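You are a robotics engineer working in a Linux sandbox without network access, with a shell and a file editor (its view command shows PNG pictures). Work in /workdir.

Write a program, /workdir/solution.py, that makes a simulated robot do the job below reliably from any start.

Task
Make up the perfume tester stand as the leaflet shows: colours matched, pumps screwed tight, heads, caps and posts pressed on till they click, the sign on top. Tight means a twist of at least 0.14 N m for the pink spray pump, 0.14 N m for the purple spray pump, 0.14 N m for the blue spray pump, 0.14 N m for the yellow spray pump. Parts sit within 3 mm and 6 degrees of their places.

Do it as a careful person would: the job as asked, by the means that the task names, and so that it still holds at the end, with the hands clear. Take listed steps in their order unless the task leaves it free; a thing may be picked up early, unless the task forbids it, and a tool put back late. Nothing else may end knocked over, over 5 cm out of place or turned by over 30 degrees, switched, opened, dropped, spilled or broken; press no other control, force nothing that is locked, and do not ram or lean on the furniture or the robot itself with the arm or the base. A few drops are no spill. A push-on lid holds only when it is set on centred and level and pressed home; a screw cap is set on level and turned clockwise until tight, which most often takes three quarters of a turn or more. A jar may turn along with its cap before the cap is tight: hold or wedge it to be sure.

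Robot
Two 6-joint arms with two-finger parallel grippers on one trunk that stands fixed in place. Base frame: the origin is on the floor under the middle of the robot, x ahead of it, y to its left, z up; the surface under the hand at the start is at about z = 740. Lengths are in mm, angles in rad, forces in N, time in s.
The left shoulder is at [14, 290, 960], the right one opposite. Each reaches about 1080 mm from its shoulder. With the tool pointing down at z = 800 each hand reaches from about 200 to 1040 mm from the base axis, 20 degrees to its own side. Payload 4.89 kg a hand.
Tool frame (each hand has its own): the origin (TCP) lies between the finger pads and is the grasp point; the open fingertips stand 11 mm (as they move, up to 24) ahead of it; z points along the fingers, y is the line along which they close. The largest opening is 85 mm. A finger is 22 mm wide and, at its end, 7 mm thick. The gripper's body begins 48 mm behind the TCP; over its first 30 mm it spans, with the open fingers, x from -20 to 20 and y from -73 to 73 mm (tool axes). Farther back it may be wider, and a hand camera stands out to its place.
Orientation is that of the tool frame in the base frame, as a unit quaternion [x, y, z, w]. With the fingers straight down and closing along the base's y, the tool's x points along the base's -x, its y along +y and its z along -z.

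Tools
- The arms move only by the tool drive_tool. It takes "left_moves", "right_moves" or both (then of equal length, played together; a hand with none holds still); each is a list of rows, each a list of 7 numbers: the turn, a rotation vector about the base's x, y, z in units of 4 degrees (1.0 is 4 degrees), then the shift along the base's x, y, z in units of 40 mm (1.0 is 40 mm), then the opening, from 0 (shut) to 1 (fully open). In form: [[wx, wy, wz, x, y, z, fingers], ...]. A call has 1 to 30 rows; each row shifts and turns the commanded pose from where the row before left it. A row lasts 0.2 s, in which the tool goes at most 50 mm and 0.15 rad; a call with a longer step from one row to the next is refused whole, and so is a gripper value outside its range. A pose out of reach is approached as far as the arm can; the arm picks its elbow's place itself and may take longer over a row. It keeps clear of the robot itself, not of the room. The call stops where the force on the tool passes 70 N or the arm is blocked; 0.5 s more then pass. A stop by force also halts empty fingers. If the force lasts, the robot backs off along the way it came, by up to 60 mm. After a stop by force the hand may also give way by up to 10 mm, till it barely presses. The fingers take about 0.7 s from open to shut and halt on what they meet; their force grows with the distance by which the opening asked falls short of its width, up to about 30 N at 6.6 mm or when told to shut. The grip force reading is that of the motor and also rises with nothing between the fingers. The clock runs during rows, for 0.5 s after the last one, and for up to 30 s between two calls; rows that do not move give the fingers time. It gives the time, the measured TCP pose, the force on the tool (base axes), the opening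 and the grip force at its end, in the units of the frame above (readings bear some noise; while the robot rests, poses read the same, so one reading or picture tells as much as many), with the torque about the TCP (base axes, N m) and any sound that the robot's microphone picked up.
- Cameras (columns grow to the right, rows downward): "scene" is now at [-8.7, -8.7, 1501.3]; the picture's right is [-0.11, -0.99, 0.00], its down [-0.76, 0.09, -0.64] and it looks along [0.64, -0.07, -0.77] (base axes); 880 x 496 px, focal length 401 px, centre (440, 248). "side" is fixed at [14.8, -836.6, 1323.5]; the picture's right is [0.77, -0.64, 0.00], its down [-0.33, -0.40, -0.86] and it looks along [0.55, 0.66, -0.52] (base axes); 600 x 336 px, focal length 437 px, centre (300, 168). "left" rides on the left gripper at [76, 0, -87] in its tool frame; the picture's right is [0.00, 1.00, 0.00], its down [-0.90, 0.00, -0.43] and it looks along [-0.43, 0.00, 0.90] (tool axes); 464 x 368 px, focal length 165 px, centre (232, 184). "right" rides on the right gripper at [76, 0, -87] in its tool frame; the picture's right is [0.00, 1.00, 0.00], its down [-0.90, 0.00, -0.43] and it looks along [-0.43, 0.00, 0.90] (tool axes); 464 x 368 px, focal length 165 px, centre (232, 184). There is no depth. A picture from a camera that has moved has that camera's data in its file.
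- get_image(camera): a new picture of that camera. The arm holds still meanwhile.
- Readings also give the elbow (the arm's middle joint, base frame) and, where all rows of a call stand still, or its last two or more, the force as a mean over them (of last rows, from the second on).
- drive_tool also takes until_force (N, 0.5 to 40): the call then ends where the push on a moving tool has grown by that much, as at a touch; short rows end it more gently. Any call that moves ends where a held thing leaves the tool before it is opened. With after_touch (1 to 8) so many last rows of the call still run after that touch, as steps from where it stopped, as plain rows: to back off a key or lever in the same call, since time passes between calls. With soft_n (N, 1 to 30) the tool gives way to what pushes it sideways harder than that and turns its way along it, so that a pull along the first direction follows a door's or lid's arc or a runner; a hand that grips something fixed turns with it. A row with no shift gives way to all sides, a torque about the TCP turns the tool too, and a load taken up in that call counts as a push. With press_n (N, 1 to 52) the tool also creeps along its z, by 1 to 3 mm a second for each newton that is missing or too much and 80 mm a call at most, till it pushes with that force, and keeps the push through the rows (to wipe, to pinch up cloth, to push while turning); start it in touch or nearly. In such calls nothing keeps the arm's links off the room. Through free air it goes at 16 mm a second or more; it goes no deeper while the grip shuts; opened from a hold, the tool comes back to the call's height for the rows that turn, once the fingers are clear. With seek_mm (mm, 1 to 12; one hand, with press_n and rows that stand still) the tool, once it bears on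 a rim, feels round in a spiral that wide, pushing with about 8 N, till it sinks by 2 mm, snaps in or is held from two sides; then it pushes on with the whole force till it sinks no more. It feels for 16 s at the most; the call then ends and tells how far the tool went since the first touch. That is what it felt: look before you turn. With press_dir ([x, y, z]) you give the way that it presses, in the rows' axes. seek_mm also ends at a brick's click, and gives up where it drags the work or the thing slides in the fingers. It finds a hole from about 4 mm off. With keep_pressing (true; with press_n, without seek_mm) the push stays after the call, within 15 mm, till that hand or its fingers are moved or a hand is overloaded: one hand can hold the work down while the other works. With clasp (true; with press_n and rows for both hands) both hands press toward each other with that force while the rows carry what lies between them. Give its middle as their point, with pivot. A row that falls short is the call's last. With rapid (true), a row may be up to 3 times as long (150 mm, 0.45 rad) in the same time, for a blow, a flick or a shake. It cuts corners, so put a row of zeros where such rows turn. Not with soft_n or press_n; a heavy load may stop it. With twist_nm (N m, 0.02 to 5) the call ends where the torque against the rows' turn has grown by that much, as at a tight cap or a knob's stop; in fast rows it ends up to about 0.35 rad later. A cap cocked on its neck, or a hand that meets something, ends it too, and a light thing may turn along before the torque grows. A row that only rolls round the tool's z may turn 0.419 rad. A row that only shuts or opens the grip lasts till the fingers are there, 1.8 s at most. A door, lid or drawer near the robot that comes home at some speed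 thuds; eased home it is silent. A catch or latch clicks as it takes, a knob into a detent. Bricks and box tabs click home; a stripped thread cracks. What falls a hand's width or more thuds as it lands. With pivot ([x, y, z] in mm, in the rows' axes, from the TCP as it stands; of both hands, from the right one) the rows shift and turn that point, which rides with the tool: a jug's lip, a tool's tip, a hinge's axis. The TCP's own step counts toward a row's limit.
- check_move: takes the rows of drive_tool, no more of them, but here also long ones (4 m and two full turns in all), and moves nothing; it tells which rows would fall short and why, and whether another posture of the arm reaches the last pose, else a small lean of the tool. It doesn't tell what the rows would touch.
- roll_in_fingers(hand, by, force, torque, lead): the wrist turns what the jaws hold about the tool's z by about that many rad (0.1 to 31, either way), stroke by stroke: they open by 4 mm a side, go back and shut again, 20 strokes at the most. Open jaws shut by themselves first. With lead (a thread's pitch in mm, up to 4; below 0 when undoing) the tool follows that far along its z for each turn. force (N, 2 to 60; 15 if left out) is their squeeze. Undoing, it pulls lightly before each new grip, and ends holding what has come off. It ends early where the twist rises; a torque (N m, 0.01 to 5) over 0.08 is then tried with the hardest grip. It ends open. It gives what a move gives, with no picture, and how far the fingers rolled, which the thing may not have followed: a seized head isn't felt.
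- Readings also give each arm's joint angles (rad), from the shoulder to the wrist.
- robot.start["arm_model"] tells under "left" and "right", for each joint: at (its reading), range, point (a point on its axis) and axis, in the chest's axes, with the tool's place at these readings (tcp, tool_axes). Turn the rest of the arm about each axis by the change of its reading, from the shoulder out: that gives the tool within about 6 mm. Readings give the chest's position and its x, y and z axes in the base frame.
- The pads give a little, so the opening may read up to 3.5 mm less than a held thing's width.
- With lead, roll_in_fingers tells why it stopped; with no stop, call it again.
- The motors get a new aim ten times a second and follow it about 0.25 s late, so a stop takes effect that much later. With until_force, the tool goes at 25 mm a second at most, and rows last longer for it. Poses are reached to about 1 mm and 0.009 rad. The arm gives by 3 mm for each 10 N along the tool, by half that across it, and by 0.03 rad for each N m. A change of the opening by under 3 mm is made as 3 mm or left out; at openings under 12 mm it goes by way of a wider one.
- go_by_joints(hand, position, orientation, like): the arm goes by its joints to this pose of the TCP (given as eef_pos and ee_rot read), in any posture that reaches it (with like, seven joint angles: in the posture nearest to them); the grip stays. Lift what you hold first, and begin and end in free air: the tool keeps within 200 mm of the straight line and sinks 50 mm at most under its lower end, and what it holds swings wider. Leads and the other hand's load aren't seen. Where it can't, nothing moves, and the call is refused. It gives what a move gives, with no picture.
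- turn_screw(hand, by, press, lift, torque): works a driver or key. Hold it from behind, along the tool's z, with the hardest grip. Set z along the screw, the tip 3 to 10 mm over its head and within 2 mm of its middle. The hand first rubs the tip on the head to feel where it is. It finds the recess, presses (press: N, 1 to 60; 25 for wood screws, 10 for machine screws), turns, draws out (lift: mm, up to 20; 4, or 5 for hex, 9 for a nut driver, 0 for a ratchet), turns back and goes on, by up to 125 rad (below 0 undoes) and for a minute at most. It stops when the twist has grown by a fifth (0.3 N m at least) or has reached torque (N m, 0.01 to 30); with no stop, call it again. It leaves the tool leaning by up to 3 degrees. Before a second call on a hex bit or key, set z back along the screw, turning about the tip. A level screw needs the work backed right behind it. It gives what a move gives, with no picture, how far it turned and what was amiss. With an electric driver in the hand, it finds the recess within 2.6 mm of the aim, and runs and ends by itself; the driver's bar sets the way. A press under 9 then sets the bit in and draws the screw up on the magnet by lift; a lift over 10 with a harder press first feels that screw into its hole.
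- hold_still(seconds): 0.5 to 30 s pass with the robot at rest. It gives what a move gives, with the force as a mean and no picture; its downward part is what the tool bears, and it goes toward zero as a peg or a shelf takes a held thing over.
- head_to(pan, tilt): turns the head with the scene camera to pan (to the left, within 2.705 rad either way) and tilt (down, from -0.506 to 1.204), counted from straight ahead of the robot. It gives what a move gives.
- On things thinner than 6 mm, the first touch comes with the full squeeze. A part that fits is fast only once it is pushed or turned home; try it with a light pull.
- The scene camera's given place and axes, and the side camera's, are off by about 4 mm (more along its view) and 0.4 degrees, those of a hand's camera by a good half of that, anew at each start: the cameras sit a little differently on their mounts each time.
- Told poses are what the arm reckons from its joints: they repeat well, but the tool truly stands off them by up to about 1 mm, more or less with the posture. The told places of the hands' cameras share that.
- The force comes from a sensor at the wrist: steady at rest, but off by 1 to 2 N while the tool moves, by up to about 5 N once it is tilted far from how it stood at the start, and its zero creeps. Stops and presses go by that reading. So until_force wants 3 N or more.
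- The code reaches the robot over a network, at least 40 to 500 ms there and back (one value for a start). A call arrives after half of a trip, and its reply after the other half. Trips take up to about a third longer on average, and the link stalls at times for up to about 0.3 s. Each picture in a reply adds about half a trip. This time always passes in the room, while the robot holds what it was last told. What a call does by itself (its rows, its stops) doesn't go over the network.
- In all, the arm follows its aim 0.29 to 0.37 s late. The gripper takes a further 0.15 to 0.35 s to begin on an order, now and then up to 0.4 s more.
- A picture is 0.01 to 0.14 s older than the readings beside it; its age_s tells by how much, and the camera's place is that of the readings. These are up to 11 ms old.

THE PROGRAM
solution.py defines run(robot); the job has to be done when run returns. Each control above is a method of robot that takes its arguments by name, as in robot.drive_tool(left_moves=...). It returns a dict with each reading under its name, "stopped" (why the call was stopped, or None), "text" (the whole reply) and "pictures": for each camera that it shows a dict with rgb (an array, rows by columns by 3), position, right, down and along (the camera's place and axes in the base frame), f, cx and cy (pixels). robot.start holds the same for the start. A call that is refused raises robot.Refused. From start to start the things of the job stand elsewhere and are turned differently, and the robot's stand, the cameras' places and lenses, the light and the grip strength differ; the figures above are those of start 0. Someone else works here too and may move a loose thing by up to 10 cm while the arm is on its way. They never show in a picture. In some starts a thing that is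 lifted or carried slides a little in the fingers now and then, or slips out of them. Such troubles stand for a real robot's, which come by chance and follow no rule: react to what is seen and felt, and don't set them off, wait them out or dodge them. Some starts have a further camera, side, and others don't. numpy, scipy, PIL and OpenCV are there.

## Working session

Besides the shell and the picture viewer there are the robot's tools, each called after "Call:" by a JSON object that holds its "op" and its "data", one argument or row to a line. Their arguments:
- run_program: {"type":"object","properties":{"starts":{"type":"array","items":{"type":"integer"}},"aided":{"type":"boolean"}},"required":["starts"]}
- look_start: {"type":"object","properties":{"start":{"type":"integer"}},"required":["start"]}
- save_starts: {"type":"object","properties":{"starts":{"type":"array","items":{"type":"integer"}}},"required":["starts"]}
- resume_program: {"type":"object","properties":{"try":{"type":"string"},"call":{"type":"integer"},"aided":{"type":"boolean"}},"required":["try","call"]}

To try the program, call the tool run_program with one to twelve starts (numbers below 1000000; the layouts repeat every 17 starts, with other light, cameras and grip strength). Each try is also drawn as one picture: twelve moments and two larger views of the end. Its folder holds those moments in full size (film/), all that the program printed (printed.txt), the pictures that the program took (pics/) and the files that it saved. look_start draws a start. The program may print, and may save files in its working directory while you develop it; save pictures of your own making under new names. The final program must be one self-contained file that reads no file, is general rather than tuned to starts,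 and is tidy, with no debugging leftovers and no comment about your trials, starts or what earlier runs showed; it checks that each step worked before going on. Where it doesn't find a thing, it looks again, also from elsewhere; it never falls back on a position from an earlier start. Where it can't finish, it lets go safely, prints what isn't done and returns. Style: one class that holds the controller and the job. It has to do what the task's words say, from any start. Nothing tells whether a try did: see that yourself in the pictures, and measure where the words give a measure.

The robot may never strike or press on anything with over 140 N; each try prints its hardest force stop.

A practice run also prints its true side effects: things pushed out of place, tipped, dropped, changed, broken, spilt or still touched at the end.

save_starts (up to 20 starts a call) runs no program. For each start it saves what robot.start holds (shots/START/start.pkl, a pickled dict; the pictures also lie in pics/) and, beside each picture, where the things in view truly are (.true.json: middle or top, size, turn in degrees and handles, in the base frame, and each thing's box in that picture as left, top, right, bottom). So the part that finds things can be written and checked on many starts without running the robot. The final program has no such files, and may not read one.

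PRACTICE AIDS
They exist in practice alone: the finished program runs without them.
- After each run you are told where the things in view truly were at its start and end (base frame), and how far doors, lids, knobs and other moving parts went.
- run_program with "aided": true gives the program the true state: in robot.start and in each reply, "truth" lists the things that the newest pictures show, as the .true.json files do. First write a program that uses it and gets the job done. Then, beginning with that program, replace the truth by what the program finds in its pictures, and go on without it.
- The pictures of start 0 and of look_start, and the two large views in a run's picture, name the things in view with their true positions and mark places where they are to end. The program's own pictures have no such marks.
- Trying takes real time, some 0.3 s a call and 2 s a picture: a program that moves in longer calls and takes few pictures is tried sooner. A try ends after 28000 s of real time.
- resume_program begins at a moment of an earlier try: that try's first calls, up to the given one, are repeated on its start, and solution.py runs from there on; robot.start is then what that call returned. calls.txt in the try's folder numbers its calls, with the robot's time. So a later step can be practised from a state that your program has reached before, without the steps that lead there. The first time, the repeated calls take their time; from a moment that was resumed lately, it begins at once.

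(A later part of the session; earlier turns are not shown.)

Call:
{"op": "run_program", "data": {
  "starts": [127,130,167,124],
  "aided": true
}}

```text
start 127: the program ran to its end; ended at 2548 s after 930 calls; force stops 0; side effects: none; picture: runs/020_start127/film.png
truly, at the start (base frame, mm): tester stand middle [644.0, 31.0, 755.0], turned -100.0 degrees; pink perfume bottle middle [664.0, 306.0, 782.0], turned 148.0 degrees; purple perfume bottle middle [593.0, 287.0, 782.0], turned 65.0 degrees; blue perfume bottle middle [506.0, 30.0, 782.0], turned -22.0 degrees; yellow perfume bottle middle [737.0, 240.0, 782.0], turned -108.0 degrees; scent sign middle [852.0, 176.0, 765.0], turned -97.0 degrees; pink spray pump middle [598.0, -219.0, 755.0], turned 135.0 degrees; pink spray head middle [518.0, -192.0, 748.0], turned -141.0 degrees; pink dust cap middle [668.0, -308.0, 756.0], turned 37.0 degrees; purple spray pump middle [863.0, -153.0, 755.0], turned 171.0 degrees; purple spray head middle [501.0, -102.0, 748.0], turned 51.0 degrees; purple dust cap middle [943.0, -367.0, 756.0], turned -178.0 degrees; blue spray pump middle [581.0, -404.0, 755.0], turned -15.0 degrees; blue spray head middle [856.0, -256.0, 748.0], turned -40.0 degrees; blue dust cap middle [780.0, 70.0, 756.0], turned -6.0 degrees; yellow spray pump middle [509.0, -280.0, 755.0], turned -38.0 degrees
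truly, at the end (base frame, mm): tester stand middle [645.0, 31.0, 755.0], turned -100.0 degrees; pink perfume bottle middle [639.0, 139.0, 790.0], turned -100.0 degrees; purple perfume bottle middle [627.0, 70.0, 790.0], turned 81.0 degrees; blue perfume bottle middle [615.0, 1.0, 790.0], turned 80.0 degrees; yellow perfume bottle middle [603.0, -68.0, 790.0], turned -99.0 degrees; scent sign middle [852.0, 176.0, 765.0], turned -97.0 degrees; pink spray pump middle [140.0, -108.0, 60.0], turned 139.0 degrees; pink spray head middle [518.0, -192.0, 748.0], turned -141.0 degrees; pink dust cap middle [668.0, -308.0, 756.0], turned 37.0 degrees; purple spray pump middle [627.0, 70.0, 809.0], turned -166.0 degrees; purple spray head middle [504.0, -283.0, 748.0], turned 161.0 degrees; purple dust cap middle [943.0, -367.0, 756.0], turned -178.0 degrees; blue spray pump middle [615.0, 1.0, 809.0], turned 14.0 degrees; blue spray head middle [615.0, 1.0, 856.0], turned -106.0 degrees; blue dust cap middle [780.0, 70.0, 756.0], turned -6.0 degrees; yellow spray pump middle [603.0, -68.0, 809.0], turned 123.0 degrees
pink bottle: let go on purpose
purple bottle: let go on purpose
blue bottle: let go on purpose
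yellow bottle: let go on purpose
yellow pump: let go on purpose
blue pump: let go on purpose
pink pump: let go on purpose
pink pump: it isn't found
purple pump: let go on purpose
purple head: let go on purpose
blue head: let go on purpose
yellow head: let go on purpose
purple head: it has moved
blue head: stopped in row 6 (right hand): the held thing left the tool; the commanded pose is now the measured one
purple head: stopped in row 15 (left hand): the held thing left the tool; the commanded pose is now the measured one
Not done: purple head, purple cap, blue cap, yellow cap, the post, the post, the sign

start 130: the program ran to its end; ended at 2744 s after 937 calls; force stops 0; side effects: none; picture: runs/020_start130/film.png
truly, at the start (base frame, mm): tester stand middle [676.0, -90.0, 755.0], turned 99.0 degrees; pink perfume bottle middle [591.0, 193.0, 782.0], turned -57.0 degrees; purple perfume bottle middle [585.0, 112.0, 782.0], turned -83.0 degrees; blue perfume bottle middle [518.0, 43.0, 782.0], turned 127.0 degrees; yellow perfume bottle middle [828.0, 179.0, 782.0], turned -70.0 degrees; scent sign middle [825.0, -58.0, 765.0], turned -84.0 degrees; pink spray pump middle [908.0, -384.0, 755.0], turned -1.0 degrees; pink spray head middle [533.0, -318.0, 748.0], turned 177.0 degrees; pink dust cap middle [589.0, -532.0, 756.0], turned -69.0 degrees; purple spray pump middle [877.0, -519.0, 755.0], turned -75.0 degrees; purple spray head middle [672.0, -286.0, 748.0], turned -103.0 degrees; purple dust cap middle [500.0, -521.0, 756.0], turned -24.0 degrees; blue spray pump middle [828.0, -257.0, 755.0], turned -153.0 degrees; blue spray head middle [492.0, -450.0, 748.0], turned -87.0 degrees; blue dust cap middle [534.0, -234.0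, 756.0], turned 114.0 degrees; yellow spray pump middle [604.0, -436.0, 755.0], turned -92.0 degrees
truly, at the end (base frame, mm): tester stand middle [676.0, -90.0, 755.0], turned 99.0 degrees; pink perfume bottle middle [716.0, -189.0, 790.0], turned 9.0 degrees; purple perfume bottle middle [706.0, -121.0, 790.0], turned -170.0 degrees; blue perfume bottle middle [694.0, -52.0, 790.0], turned -79.0 degrees; yellow perfume bottle middle [684.0, 17.0, 790.0], turned -170.0 degrees; scent sign middle [825.0, -58.0, 765.0], turned -84.0 degrees; pink spray pump middle [716.0, -189.0, 809.0], turned 168.0 degrees; pink spray head middle [716.0, -189.0, 856.0], turned -105.0 degrees; pink dust cap middle [588.0, -536.0, 756.0], turned -74.0 degrees; purple spray pump middle [706.0, -121.0, 809.0], turned -116.0 degrees; purple spray head middle [613.0, -175.0, 748.0], turned -92.0 degrees; purple dust cap middle [500.0, -521.0, 756.0], turned -24.0 degrees; blue spray pump middle [694.0, -52.0, 809.0], turned -142.0 degrees; blue spray head middle [694.0, -52.0, 856.0], turned -88.0 degrees; blue dust cap middle [534.0, -234.0, 756.0], turned 114.0 degrees; yellow spray pump middle [684.0, 17.0, 809.0], turned -6.0 degrees
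blue bottle: let go on purpose
pink bottle: let go on purpose
purple bottle: let go on purpose
yellow bottle: let go on purpose
yellow pump: let go on purpose
purple pump: let go on purpose
blue pump: let go on purpose
pink pump: let go on purpose
pink head: let go on purpose
purple head: let go on purpose
blue head: let go on purpose
yellow head: let go on purpose
yellow head: it has moved
purple head: there is no way to take it
purple head: there is no way to take it
purple head: there is no way to take it
purple head: there is no way to take it
purple head: there is no way to take it
purple head: there is no way to take it
purple head: there is no way to take it
purple head: there is no way to take it
purple head: there is no way to take it
purple head: there is no way to take it
Not done: purple head, yellow head, pink cap, purple cap, blue cap, yellow cap, the post, the post, the sign

start 167: the program ran to its end; ended at 2355 s after 954 calls; force stops 0; side effects: none; picture: runs/020_start167/film.png
truly, at the start (base frame, mm): tester stand middle [615.0, -104.0, 755.0], turned -5.0 degrees; pink perfume bottle middle [592.0, 135.0, 782.0], turned -112.0 degrees; purple perfume bottle middle [624.0, 243.0, 782.0], turned 1.0 degrees; blue perfume bottle middle [790.0, 60.0, 782.0], turned 82.0 degrees; yellow perfume bottle middle [514.0, 33.0, 782.0], turned 140.0 degrees; scent sign middle [850.0, 65.0, 765.0], turned 87.0 degrees; pink spray pump middle [849.0, -238.0, 755.0], turned -82.0 degrees; pink spray head middle [565.0, -228.0, 748.0], turned 12.0 degrees; pink dust cap middle [703.0, -238.0, 756.0], turned 96.0 degrees; purple spray pump middle [794.0, -142.0, 755.0], turned 58.0 degrees; purple spray head middle [678.0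, -397.0, 748.0], turned 146.0 degrees; purple dust cap middle [895.0, -455.0, 756.0], turned -119.0 degrees; blue spray pump middle [527.0, -386.0, 755.0], turned -48.0 degrees; blue spray head middle [946.0, -340.0, 748.0], turned 37.0 degrees; blue dust cap middle [651.0, -247.0, 756.0], turned -66.0 degrees; yellow spray pump middle [543.0, -487.0, 755.0], turned 18.0 degrees
truly, at the end (base frame, mm): tester stand middle [615.0, -104.0, 755.0], turned -5.0 degrees; pink perfume bottle middle [510.0, -119.0, 790.0], turned -95.0 degrees; purple perfume bottle middle [579.0, -125.0, 790.0], turned 87.0 degrees; blue perfume bottle middle [648.0, -131.0, 790.0], turned -3.0 degrees; yellow perfume bottle middle [719.0, -136.0, 790.0], turned 87.0 degrees; scent sign middle [850.0, 65.0, 765.0], turned 87.0 degrees; pink spray pump middle [670.0, -396.0, 754.0], turned 99.0 degrees; pink spray head middle [534.0, -248.0, 748.0], turned 22.0 degrees; pink dust cap middle [596.0, -228.0, 756.0], turned -50.0 degrees; purple spray pump middle [579.0, -125.0, 809.0], turned 109.0 degrees; purple spray head middle [610.0, -381.0, 748.0], turned -69.0 degrees; purple dust cap middle [895.0, -455.0, 756.0], turned -119.0 degrees; blue spray pump middle [648.0, -131.0, 809.0], turned -142.0 degrees; blue spray head middle [1021.0, -334.0, 748.0], turned -7.0 degrees; blue dust cap middle [655.0, -203.0, 753.0], turned 96.0 degrees; yellow spray pump middle [719.0, -136.0, 809.0], turned -38.0 degrees
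pink bottle: let go on purpose
yellow bottle: let go on purpose
blue bottle: let go on purpose
purple bottle: let go on purpose
yellow pump: let go on purpose
blue pump: let go on purpose
pink pump: let go on purpose
pink pump: it isn't found
purple pump: let go on purpose
purple pump: something is in the way
purple pump: let go on purpose
purple pump: it sits askew in the fingers
purple pump: it sits askew in the fingers
purple head: it has moved
yellow head: let go on purpose
purple head: let go on purpose
blue head: let go on purpose
blue head: the fingers met something
purple head: the stand isn't where it was
purple head: the stand isn't where it was
purple head: the stand isn't where it was
purple head: the stand isn't where it was
blue head: it has moved
blue head: let go on purpose
blue head: it has moved
blue head: it isn't found
Not done: purple head, pink cap, purple cap, yellow cap, the post, the post, the sign

start 124: the program ran to its end; ended at 1619 s after 529 calls; force stops 0; side effects: none; picture: runs/020_start124/film.png
truly, at the start (base frame, mm): tester stand middle [583.0, 10.0, 755.0], turned -64.0 degrees; pink perfume bottle middle [775.0, 395.0, 782.0], turned -133.0 degrees; purple perfume bottle middle [581.0, 253.0, 782.0], turned 126.0 degrees; blue perfume bottle middle [495.0, 400.0, 782.0], turned 34.0 degrees; yellow perfume bottle middle [560.0, 538.0, 782.0], turned 85.0 degrees; scent sign middle [784.0, -13.0, 765.0], turned -71.0 degrees; pink spray pump middle [551.0, -369.0, 755.0], turned -111.0 degrees; pink spray head middle [615.0, -414.0, 748.0], turned -6.0 degrees; pink dust cap middle [429.0, -144.0, 756.0], turned 94.0 degrees; purple spray pump middle [487.0, -244.0, 755.0], turned 77.0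 degrees; purple spray head middle [648.0, -519.0, 748.0], turned -133.0 degrees; purple dust cap middle [612.0, -307.0, 756.0], turned 85.0 degrees; blue spray pump middle [486.0, -370.0, 755.0], turned -98.0 degrees; blue spray head middle [650.0, -190.0, 748.0], turned -84.0 degrees; blue dust cap middle [555.0, -220.0, 756.0], turned -130.0 degrees; yellow spray pump middle [831.0, -452.0, 755.0], turned -162.0 degrees
truly, at the end (base frame, mm): tester stand middle [583.0, 10.0, 755.0], turned -64.0 degrees; pink perfume bottle middle [515.0, 94.0, 790.0], turned 27.0 degrees; purple perfume bottle middle [546.0, 31.0, 790.0], turned -153.0 degrees; blue perfume bottle middle [576.0, -32.0, 790.0], turned 116.0 degrees; yellow perfume bottle middle [607.0, -95.0, 790.0], turned -62.0 degrees; scent sign middle [784.0, -13.0, 765.0], turned -71.0 degrees; pink spray pump middle [515.0, 94.0, 809.0], turned 69.0 degrees; pink spray head middle [615.0, -414.0, 748.0], turned -6.0 degrees; pink dust cap middle [429.0, -144.0, 756.0], turned 94.0 degrees; purple spray pump middle [546.0, 31.0, 809.0], turned -54.0 degrees; purple spray head middle [648.0, -519.0, 748.0], turned -133.0 degrees; purple dust cap middle [612.0, -307.0, 756.0], turned 85.0 degrees; blue spray pump middle [590.0, -66.0, 782.0], turned -66.0 degrees; blue spray head middle [650.0, -190.0, 748.0], turned -84.0 degrees; blue dust cap middle [565.0, -217.0, 756.0], turned -136.0 degrees; yellow spray pump middle [607.0, -95.0, 809.0], turned -144.0 degrees
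purple bottle: let go on purpose
blue bottle: let go on purpose
yellow bottle: let go on purpose
pink bottle: let go on purpose
blue pump: let go on purpose
pink pump: let go on purpose
yellow pump: let go on purpose
purple pump: it has moved
purple pump: let go on purpose
blue pump: there is no way to take it
blue pump: there is no way to take it
blue pump: there is no way to take it
blue pump: there is no way to take it
blue pump: there is no way to take it
blue pump: there is no way to take it
blue pump: there is no way to take it
blue pump: there is no way to take it
blue pump: there is no way to take it
blue pump: there is no way to take it
Not done: blue pump, pink head, purple head, blue head, yellow head, pink cap, purple cap, blue cap, yellow cap, the post, the post, the sign
```

```bash
cd /workdir; cp solution.py /tmp/solution_020_dev.py; cp /tmp/solution_018.py solution.py; for s in 127 130 167 124; do echo == $s; cat runs/020_start$s/drops.txt || grep DROP runs/020_start$s/log.txt; done
```

```text
== 127
pink bottle pace 22 at 19 [640. 138. 849.] low 66 inland 111 up 1.00 -> [639. 138. 792.] moved 0 z [-0. -0.  1.] mounted
purple bottle pace 22 at 6 [636. 259. 808.] low 25 inland 69 up 1.00 -> [626. 253. 783.] moved 12 z [ 0. -0.  1.] 
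blue bottle pace 11 at 5 [546.  25. 838.] low 55 inland 59 up 1.00 -> [543.  24. 783.] moved 3 z [0. 0. 1.] 
yellow bottle pace 22 at 9 [706. 109. 838.] low 55 inland 184 up 1.00 -> [702.  99. 813.] moved 11 z [-0. -0.  1.] 
yellow pump pace 11 at 20 [ 564. -187.  824.] low 46 inland 89 up 0.85 -> [ 604. -138.  754.] moved 63 z [ 0.88 -0.48  0.06] 
blue pump pace 22 at 25 [566. -74. 871.] low 92 inland 87 up 0.86 -> [513. -42. 754.] moved 62 z [-0.23  0.97  0.06] 
pink pump pace 22 at 27 [621. 126. 902.] low 118 inland 98 up 0.99 NOT FOUND it isn't found
purple pump pace 11 at 5 [ 848. -156.  839.] low 84 inland 201 up 0.00 -> [ 879. -156.  754.] moved 30 z [-0.96  0.27  0.06] 
purple head pace 22 at 13 [556.  50. 836.] low 88 inland 61 up 1.00 -> [504.  91. 748.] moved 66 z [-0.14 -0.99 -0.  ] 
blue head pace 22 at 5 [ 860. -190.  773.] low 25 inland 173 up 1.00 -> [ 884. -194.  748.] moved 24 z [-0.8  0.6 -0. ] 
yellow head pace 11 at 31 [ 624. -121.  883.] low 134 inland 147 up 1.00 -> [ 623. -121.  748.] moved 1 z [-0. -0.  1.] 
== 130
blue bottle pace 11 at 8 [570.  27. 838.] low 55 inland 75 up 1.00 -> [552.  79. 758.] moved 55 z [-0.3   0.95  0.  ] 
pink bottle pace 11 at 60 [ 718. -173.  849.] low 66 inland 228 up 1.00 -> [ 719. -169.  813.] moved 5 z [0. 0. 1.] 
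purple bottle pace 11 at 6 [604.  78. 844.] low 61 inland 84 up 1.00 -> [606.  76. 783.] moved 3 z [-0.  0.  1.] 
yellow bottle pace 11 at 30 [710.  44. 838.] low 55 inland 194 up 1.00 -> [709.  43. 813.] moved 2 z [0. 0. 1.] 
yellow pump pace 11 at 79 [678.  14. 903.] low 118 inland 179 up 1.00 -> [753.   4. 760.] moved 75 z [ 0.59  0.79 -0.19] 
purple pump pace 11 at 30 [ 734. -419.  842.] low 88 inland 135 up 0.05 -> [ 582. -517.  754.] moved 181 z [0.94 0.35 0.06] 
blue pump pace 22 at 24 [ 545. -133.  798.] low 44 inland 54 up 0.01 -> [ 570. -139.  754.] moved 26 z [ 0.96 -0.29  0.06] 
pink pump pace 22 at 26 [ 595. -236.  810.] low 55 inland 107 up -0.01 -> [ 560. -253.  754.] moved 39 z [0.41 0.91 0.06] 
pink head pace 11 at 5 [ 542. -298.  796.] low 48 inland 54 up 1.00 -> [ 541. -296.  748.] moved 2 z [ 0. -0.  1.] 
purple head pace 11 at 21 [ 623. -177.  818.] low 70 inland 133 up 1.00 -> [ 614. -175.  748.] moved 9 z [-1.    0.09 -0.  ] 
blue head pace 22 at 30 [669. -86. 887.] low 139 inland 177 up 1.00 -> [675. -78. 778.] moved 9 z [-0. -0.  1.] 
yellow head pace 22 at 4 [ 548. -121.  782.] low 34 inland 57 up 1.00 -> [ 587. -128.  748.] moved 40 z [ 0.46  0.89 -0.  ] 
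== 167
pink bottle pace 11 at 26 [548. -74. 838.] low 55 inland 75 up 1.00 -> [550. -71. 813.] moved 4 z [0. 0. 1.] 
yellow bottle pace 22 at 11 [664. -18. 838.] low 55 inland 176 up 1.00 -> [585.  24. 758.] moved 90 z [-0.91  0.41 -0.  ] 
blue bottle pace 22 at 5 [731.  19. 808.] low 25 inland 219 up 1.00 -> [726.  32. 783.] moved 15 z [ 0. -0.  1.] 
purple bottle pace 11 at 7 [633. 179. 808.] low 25 inland 59 up 1.00 -> [637. 174. 783.] moved 6 z [-0. -0.  1.] 
yellow pump pace 11 at 11 [ 614. -431.  788.] low 32 inland 62 up 0.31 -> [ 617. -346.  754.] moved 86 z [ 0.83 -0.55  0.06] 
blue pump pace 11 at 35 [ 631. -181.  889.] low 106 inland 161 up 0.97 -> [ 566. -260.  754.] moved 102 z [-0.32  0.94  0.06] 
pink pump pace 22 at 13 [ 714. -238.  837.] low 78 inland 239 up 0.40 NOT FOUND it isn't found
purple pump pace 11 at 27 [ 703. -186.  884.] low 117 inland 233 up 0.57 -> [ 666. -233.  761.] moved 59 z [ 0.61 -0.75 -0.25] 
yellow head pace 22 at 3 [ 836. -328.  805.] low 57 inland 145 up 1.00 -> [ 832. -385.  749.] moved 58 z [0.27 0.96 0.07] 
purple head pace 22 at 9 [ 652. -378.  805.] low 57 inland 111 up 1.00 -> [ 648. -365.  748.] moved 14 z [0.87 0.49 0.  ] 
blue head pace 11 at 11 [ 922. -328.  819.] low 71 inland 99 up 1.00 -> [ 638. -247.  748.] moved 295 z [-0.  0.  1.] 
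blue head NOT FOUND it isn't found
== 124
purple bottle pace 11 at 8 [570. 220. 837.] low 55 inland 118 up 1.00 -> [571. 214. 783.] moved 5 z [ 0. -0.  1.] 
blue bottle pace 22 at 10 [601. 297. 836.] low 54 inland 141 up 1.00 -> [564. 279. 758.] moved 41 z [-1.    0.05  0.  ] 
yellow bottle pace 11 at 93 [619. -85. 838.] low 55 inland 197 up 1.00 -> [620. -82. 813.] moved 4 z [-0. -0.  1.] 
pink bottle pace 11 at 24 [794. 257. 808.] low 25 inland 116 up 1.00 -> [790. 248. 783.] moved 9 z [ 0. -0.  1.] 
blue pump pace 22 at 30 [569. -34. 903.] low 118 inland 142 up 1.00 -> [590. -64. 783.] moved 37 z [0.9  0.43 0.07] 
pink pump pace 22 at 12 [ 530. -223.  809.] low 55 inland 96 up 0.28 -> [ 487. -178.  754.] moved 62 z [ 0.66 -0.75  0.06] 
yellow pump pace 22 at 20 [ 731. -165.  828.] low 51 inland 291 up 0.82 -> [ 849. -213.  753.] moved 127 z [-1.   -0.05  0.08] 
purple pump pace 11 at 53 [616. 108. 810.] low 55 inland 174 up 0.01 -> [683. 188. 754.] moved 104 z [-0.95 -0.29  0.06] 
```

```bash
cd /workdir; grep -n "advance purple head\|advance yellow head\|advance blue head\|!! advance\|examine.*head\|set_down\|END" runs/020_start127/log.txt | sed -n '/head/,$p' | cut -c1-230
```

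```text
903:1361.5 #506 advance purple head plan(purple head left cost=3.4 w=15.8 lean=-0 at=[ 502.1  -101.73  767.28]z[ 0. -0. -1.]y-34.0)
925:1382.8 #518 !! advance RuntimeError('let go on purpose')
929:1384.4 #519 advance purple head None
952:1425.6 #536   examine purple head -> True d[ 2.79 16.29  0.  ] r[   0.      0.   -179.13] [505.31  98.47 747.67]z[-0.14 -0.99 -0.  ]y-98.1 1.1s
954:1425.6 #536 advance blue head plan(blue head right cost=3.5 w=15.8 lean=-0 at=[ 856.03 -253.25  767.28]z[ 0.  0. -1.]y48.1)
978:1452.5 #549 !! advance RuntimeError('let go on purpose')
982:1454.3 #550 advance blue head None
996:1471.1 #558   examine blue head -> True d[ 1.55 -1.41  0.  ] r[-0.   -0.    1.24] [ 889.96 -198.42  747.67]z[-0.8  0.6 -0. ]y142.8 0.7s
998:1471.1 #558 advance yellow head plan(yellow head right cost=3.3 w=15.8 lean=-0 at=[ 697.31 -186.93  767.28]z[ 0. -0. -1.]y-7.1)
1021:1497.6 #571 !! advance RuntimeError('let go on purpose')
1025:1499.2 #572 advance yellow head None
1049:1542.6 #590   examine yellow head -> True d[ 3.68 -7.67 -7.52] r[-90.57  -8.74 -25.46] [ 622.75 -120.99  740.15]z[-0. -0.  1.]y-100.7 1.3s
1051:1542.6 #590 advance purple head plan(purple head left RELAY cost=15.7 w=15.8 lean=90 at=[503.31  84.34 768.67]z[ 0.  0. -1.]y81.9)
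1071:1577.8 #602  set_down left
1082:1621.2 #610 advance blue head plan(blue head right RELAY cost=16.7 w=15.8 lean=90 at=[ 878.59 -189.79  768.67]z[ 0. -0. -1.]y-37.2)
1102:1656.0 #622  set_down right
1114:1699.5 #631 advance blue head plan(blue head right RELAY cost=16.3 w=15.8 lean=-90 at=[ 612.92 -228.31  768.67]z[ 0.  0. -1.]y45.1)
1132:1727.2 #642  set_down right
1142:1759.9 #649 advance purple head plan(purple head left RELAY cost=17.3 w=15.8 lean=-90 at=[634.04 295.88 768.67]z[ 0. -0. -1.]y25.4)
1156:1784.0 #655 !! advance RuntimeError('it has moved')
1160:1786.0 #656 advance purple head None
1184:1827.2 #674   examine purple head -> True d[ 0.8  -0.02  0.  ] r[-0.   -0.    0.57] [717.54 305.61 747.67]z[-0.95 -0.32 -0.  ]y-161.5 1.1s
1185:1827.2 #674 advance blue head plan(blue head right RELAY cost=18.3 w=15.8 lean=90 at=[811.67 -73.35 768.67]z[ 0.  0. -1.]y-24.9)
1205:1859.4 #686  set_down right
1216:1897.7 #694 advance blue head plan(blue head right RELAY cost=17.9 w=15.8 lean=90 at=[ 541.86 -261.65  768.67]z[ 0.  0. -1.]y-11.0)
1234:1921.2 #705  set_down right
1244:1955.4 #712 advance blue head plan(blue head right RELAY cost=19.0 w=15.8 lean=90 at=[ 628.24 -205.61  768.67]z[ 0.  0. -1.]y-66.2)
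1262:1979.0 #723  set_down right
1264:1999.8 #724  !! set_down RuntimeError('stopped in row 6 (right hand): the held thing left the tool; the commanded pose is now the measured one')
1265:1999.8 #724 !! advance RuntimeError('stopped in row 6 (right hand): the held thing left the tool; the commanded pose is now the measured one')
1272:2004.2 #727 advance blue head None
1295:2042.7 #744   examine blue head -> True d[-5.04 -7.53 -7.52] r[ 28.38 103.04 -95.86] [ 678.13 -239.83  740.15]z[-0. -0.  1.]y100.8 1.2s
1296:2042.7 #744 advance blue head plan(blue head right cost=11.4 w=15.8 lean=-0 at=[ 678.13 -239.83  767.28]z[ 0.  0. -1.]y25.8)
1348:2089.8 #772 advance yellow head plan(yellow head right cost=22.6 w=15.8 lean=-30 at=[ 620.23 -134.26  769.57]z[ 0.09  0.49 -0.87]y79.3)
1398:2135.4 #798 advance purple head plan(purple head left RELAY cost=25.1 w=15.8 lean=90 at=[704.01 301.08 768.67]z[ 0. -0. -1.]y18.5)
1418:2161.6 #810  set_down left
1428:2192.2 #817 advance purple head plan(purple head left RELAY cost=21.8 w=15.8 lean=90 at=[633.54 282.   768.67]z[ 0.  0. -1.]y-17.4)
1446:2210.8 #828  set_down left
1456:2240.8 #835 advance purple head plan(purple head left RELAY cost=20.7 w=15.8 lean=90 at=[766.96 234.2  768.67]z[-0.  0. -1.]y28.5)
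1474:2259.3 #846  set_down left
1484:2296.0 #853 advance purple head plan(purple head left RELAY cost=24.6 w=15.8 lean=90 at=[611.08 274.62 768.67]z[-0.  0. -1.]y58.7)
1502:2314.9 #864  set_down left
1513:2348.7 #872 advance purple head plan(purple head right RELAY cost=28.4 w=15.8 lean=-90 at=[785.4  -69.62 768.67]z[-0.  0. -1.]y127.3)
1533:2376.2 #884  set_down right
1544:2419.3 #892 advance purple head plan(purple head right RELAY cost=25.7 w=15.8 lean=-90 at=[ 567.2  -380.33  768.67]z[-0. -0. -1.]y-137.3)
1562:2437.6 #903  set_down right
1573:2477.7 #911 advance purple head plan(purple head left RELAY cost=29.6 w=15.8 lean=-90 at=[ 530.17 -290.7   768.67]z[-0.  0. -1.]y160.9)
1594:2509.4 #924  set_down left
1596:2536.1 #925  !! set_down RuntimeError('stopped in row 15 (left hand): the held thing left the tool; the commanded pose is now the measured one')
1597:2536.1 #925 !! advance RuntimeError('stopped in row 15 (left hand): the held thing left the tool; the commanded pose is now the measured one')
1608:2547.9 #930 END real 3513 cpu 481
```

```bash
cd /workdir; grep -n " advance \|examine\|on_seat\|END\|DROP" runs/020_start167/log.txt | sed -n '/pink pump/,$p' | cut -c1-230
```

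```text
573: 684.4 #319 advance pink pump plan(pink pump right cost=6.0 w=29.4 lean=-60 at=[ 856.55 -274.95  770.18]z[-0.06  0.5  -0.87]y-82.9)
597: 713.3 #332 !! advance RuntimeError('let go on purpose')
601: 715.0 #333 advance pink pump None
612: 731.3 #341   on_seat pink pump [v115,v116,v117,v118] -> False  0.4s
621: 747.7 #346   examine pink pump -> False d[ 11.9  -10.53   0.03] r[  0.58   3.46 -13.98] [979.76  86.97 754.59]z[ 0.96 -0.28  0.  ]y-16.5 1.0s
647: 782.6 #369   on_seat pink pump [v121,v122,v123,v124,v125,v126..11] -> False  0.8s
656: 796.5 #374   examine pink pump -> False d[15.86  5.29 -0.29] r[  2.08  -8.75 -13.53] [981.19  75.34 754.27]z[ 0.95 -0.24  0.21]y-13.4 1.0s
679: 827.9 #394   on_seat pink pump [v134,v135,v136,v137,v138,v139..9] -> False  0.7s
690: 846.0 #402   examine pink pump -> False d[ 7.4  -4.89 30.03] r[  1.38   3.37 -56.82] [ 503.78 -126.85  784.59]z[ 0.63 -0.77  0.  ]y-50.7 1.2s
692: 846.0 #402  DROP pink pump pace 22 at 13 [ 714. -238.  837.] low 78 inland 239 up 0.40 NOT FOUND it isn't found
693: 846.0 #402 !! advance RuntimeError("it isn't found")
697: 848.4 #403 advance yellow pump plan(yellow pump right cost=8.3 w=29.4 lean=-60 at=[ 646.35 -365.47  769.1 ]z[-0.37  0.25 -0.89]y-33.8)
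763:1001.9 #434 advance purple pump plan(purple pump right cost=10.3 w=29.4 lean=-75 at=[ 812.65 -112.91  769.08]z[-0.13 -0.22 -0.97]y59.7)
787:1028.2 #446 !! advance RuntimeError('let go on purpose')
791:1029.8 #447 advance purple pump None
802:1046.3 #455   on_seat purple pump [v157,v158,v159,v160] -> False  0.4s
815:1069.4 #465   examine purple pump -> True d[-3.22  5.49  3.63] r[ 9.27 11.68 -8.83] [ 672.59 -240.83  758.22]z[ 0.61 -0.75 -0.25]y-50.4 1.4s
816:1069.4 #465  DROP purple pump pace 11 at 27 [ 703. -186.  884.] low 117 inland 233 up 0.57 -> [ 666. -233.  761.] moved 59 z [ 0.61 -0.75 -0.25] 
817:1069.4 #465 advance blue pump plan(blue pump right cost=24.2 w=29.4 lean=-75 at=[ 561.68 -230.32  775.41]z[-0.17 -0.27 -0.95]y110.3)
882:1221.2 #496 advance purple pump plan(purple pump right RELAY cost=14.5 w=4.3 lean=-90 at=[ 660.18 -224.67  779.08]z[-0.19  0.17 -0.97]y-50.4)
892:1229.0 #498 !! advance RuntimeError('something is in the way')
896:1230.9 #499 advance purple pump plan(pink cap right RELAY cost=8.2 w=27.4 lean=-30 at=[ 699.56 -240.4   777.64]z[ 0.45  0.23 -0.87]y26.9)
920:1278.1 #511 !! advance RuntimeError('let go on purpose')
924:1279.8 #512 advance purple pump None
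935:1296.2 #520   on_seat purple pump [v176,v177,v178,v179] -> False  0.4s
947:1318.2 #529   examine purple pump -> False d[-3.04  0.85  0.03] r[ 1.96  2.9  -2.92] [ 673.28 -245.36  754.59]z[ 0.81 -0.58 -0.  ]y-35.5 1.3s
976:1358.7 #554   on_seat purple pump [v184,v185,v186,v187,v188,v189..11] -> False  0.8s
987:1377.0 #562   examine purple pump -> True d[-3.54 -0.58  3.31] r[15.2   9.8   6.37] [ 672.55 -240.77  757.88]z[ 0.6  -0.76 -0.25]y-52.1 1.3s
988:1377.0 #562 advance purple pump plan(purple pump right cost=26.7 w=29.4 lean=90 at=[ 683.81 -255.42  768.58]z[-0.15  0.2  -0.97]y127.9)
1014:1406.9 #576 !! advance RuntimeError('it sits askew in the fingers')
1017:1408.5 #577 advance purple pump None
1023:1410.2 #579 !! advance RuntimeError('it sits askew in the fingers')
1026:1411.8 #580 advance purple pump None
1037:1446.5 #587 advance purple pump plan(purple pump right cost=15.5 w=29.4 lean=-60 at=[ 644.12 -319.03  769.1 ]z[-0.42 -0.14 -0.89]y18.2)
1104:1596.8 #622 advance purple head plan(purple head right cost=2.8 w=15.8 lean=-0 at=[ 678.81 -397.72  767.28]z[ 0.  0. -1.]y14.5)
1117:1606.3 #627 !! advance RuntimeError('it has moved')
1121:1608.3 #628 advance yellow head plan(yellow head right cost=2.8 w=15.8 lean=-0 at=[ 833.04 -353.89  767.28]z[ 0. -0. -1.]y-5.0)
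1143:1628.0 #640 !! advance RuntimeError('let go on purpose')
1147:1629.7 #641 advance yellow head None
1158:1647.5 #649   on_seat yellow head [v217,v218,v219,v220] -> False  0.2s
1170:1669.2 #658   examine yellow head -> True d[ 0.48 -0.28  0.7 ] r[ 3.81 -0.62 -1.64] [ 829.58 -393.14  748.37]z[0.27 0.96 0.07]y74.3 1.3s
1171:1669.2 #658  DROP yellow head pace 22 at 3 [ 836. -328.  805.] low 57 inland 145 up 1.00 -> [ 832. -385.  749.] moved 58 z [0.27 0.96 0.07] 
1172:1669.2 #658 advance purple head plan(purple head right cost=3.8 w=15.8 lean=-0 at=[ 671.77 -478.94  767.28]z[ 0.  0. -1.]y4.9)
1194:1692.1 #670 !! advance RuntimeError('let go on purpose')
1198:1693.8 #671 advance purple head None
1209:1711.4 #679   on_seat purple head [v228,v229,v230,v231] -> False  0.2s
1221:1732.8 #688   examine purple head -> True d[ 0.15  2.31 -0.  ] r[ 0.   -0.   -7.58] [ 640.89 -368.81  747.67]z[0.87 0.49 0.  ]y29.5 1.0s
1222:1732.8 #688  DROP purple head pace 22 at 9 [ 652. -378.  805.] low 57 inland 111 up 1.00 -> [ 648. -365.  748.] moved 14 z [0.87 0.49 0.  ] 
1223:1732.8 #688 advance blue head plan(blue head right cost=11.6 w=15.8 lean=-0 at=[ 948.53 -340.22  767.28]z[ 0.  0. -1.]y82.5)
1245:1759.4 #700 !! advance RuntimeError('let go on purpose')
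1249:1761.1 #701 advance blue head None
1256:1770.9 #705   on_seat blue head [v239,v240] -> False  0.0s
1268:1790.4 #714   examine blue head -> True d[-2.66  4.69  0.  ] r[-0.   -0.   -7.78] [ 638.49 -247.12  740.15]z[-0.  0.  1.]y-27.3 1.1s
1269:1790.4 #714  DROP blue head pace 11 at 11 [ 922. -328.  819.] low 71 inland 99 up 1.00 -> [ 638. -247.  748.] moved 295 z [-0.  0.  1.] 
1270:1790.4 #714 advance blue head plan(blue head right cost=19.3 w=15.8 lean=-30 at=[ 631.42 -254.89  769.57]z[ 0.34  0.37 -0.87]y47.7)
1287:1807.4 #721 !! advance RuntimeError('the fingers met something')
1291:1808.9 #722 advance blue head None
1302:1827.2 #730   on_seat blue head [v247,v248,v249,v250] -> False  0.2s
1314:1848.6 #739   examine blue head -> True d[  5.57  -4.   -17.35] r[ -71.8  -159.87   -6.6 ] [ 645.29 -249.05  738.75]z[ 0.04 -0.1   0.99]y-23.0 1.0s
1315:1848.6 #739 advance purple head plan(purple head right cost=20.4 w=15.8 lean=90 at=[ 653.31 -361.79  768.67]z[ 0.  0. -1.]y-150.5)
1342:1885.3 #755 !! advance RuntimeError("the stand isn't where it was")
1345:1886.8 #756 advance purple head None
1358:1912.8 #765 advance purple head None
1365:1919.0 #767 !! advance RuntimeError("the stand isn't where it was")
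1368:1920.5 #768 advance purple head None
1381:1947.8 #777 advance purple head None
1392:1976.8 #784 advance purple head plan(purple head right cost=24.1 w=15.8 lean=90 at=[617.52 102.09 768.67]z[-0. -0. -1.]y127.3)
1416:2000.8 #797 !! advance RuntimeError("the stand isn't where it was")
1419:2002.4 #798 advance purple head None
1432:2027.4 #807 advance purple head None
1439:2033.7 #809 !! advance RuntimeError("the stand isn't where it was")
1442:2035.2 #810 advance purple head None
1455:2060.3 #819 advance blue head None
1467:2094.4 #827 advance yellow head plan(yellow head right cost=27.1 w=15.8 lean=75 at=[ 834.77 -375.14  769.96]z[-0.06 -0.18 -0.98]y-105.7)
1518:2137.0 #852 advance blue head plan(blue cap right RELAY cost=4.8 w=27.4 lean=-0 at=[ 655.59 -233.72  775.75]z[ 0. -0. -1.]y67.0)
1526:2148.7 #854 !! advance RuntimeError('it has moved')
1530:2150.7 #855 advance blue head plan(blue cap right RELAY cost=5.5 w=27.4 lean=-0 at=[ 646.39 -243.06  775.75]z[ 0.  0. -1.]y71.9)
1554:2183.1 #867 !! advance RuntimeError('let go on purpose')
1558:2184.5 #868 advance blue head plan(blue head right cost=13.1 w=15.8 lean=15 at=[ 645.88 -246.66  768.5 ]z[-0.01 -0.16 -0.99]y97.3)
1565:2188.5 #870 !! advance RuntimeError('it has moved')
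1569:2190.5 #871 advance blue head None
1582:2212.4 #881   on_seat blue head [v294,v295,v296,v297] -> False  0.3s
1595:2235.6 #891   examine blue head -> False d[ -3.74  -3.02 -15.95] r[180.     1.08  -0.  ] [ 657.5  -207.94  740.15]z[0. 0. 1.]y-128.8 1.4s
1623:2274.9 #915   on_seat blue head [v302,v303,v304,v305,v306,v307..11] -> False  0.4s
1634:2292.9 #923   examine blue head -> False d[-4.18 -8.95 -7.52] r[-89.05 -80.24 118.69] [ 663.13 -201.69  740.15]z[-0. -0.  1.]y34.0 1.3s
1658:2327.3 #943   on_seat blue head [v317,v318,v319,v320,v321,v322..9] -> False  0.4s
1669:2345.4 #951   examine blue head -> False d[-2.9  -7.4  -7.52] r[-80.36  47.89  47.37] [ 663.82 -201.89  740.15]z[-0.  0.  1.]y-90.4 1.4s
1671:2345.4 #951  DROP blue head NOT FOUND it isn't found
1672:2345.4 #951 !! advance RuntimeError("it isn't found")
1680:2354.7 #954 END real 2768 cpu 279
```

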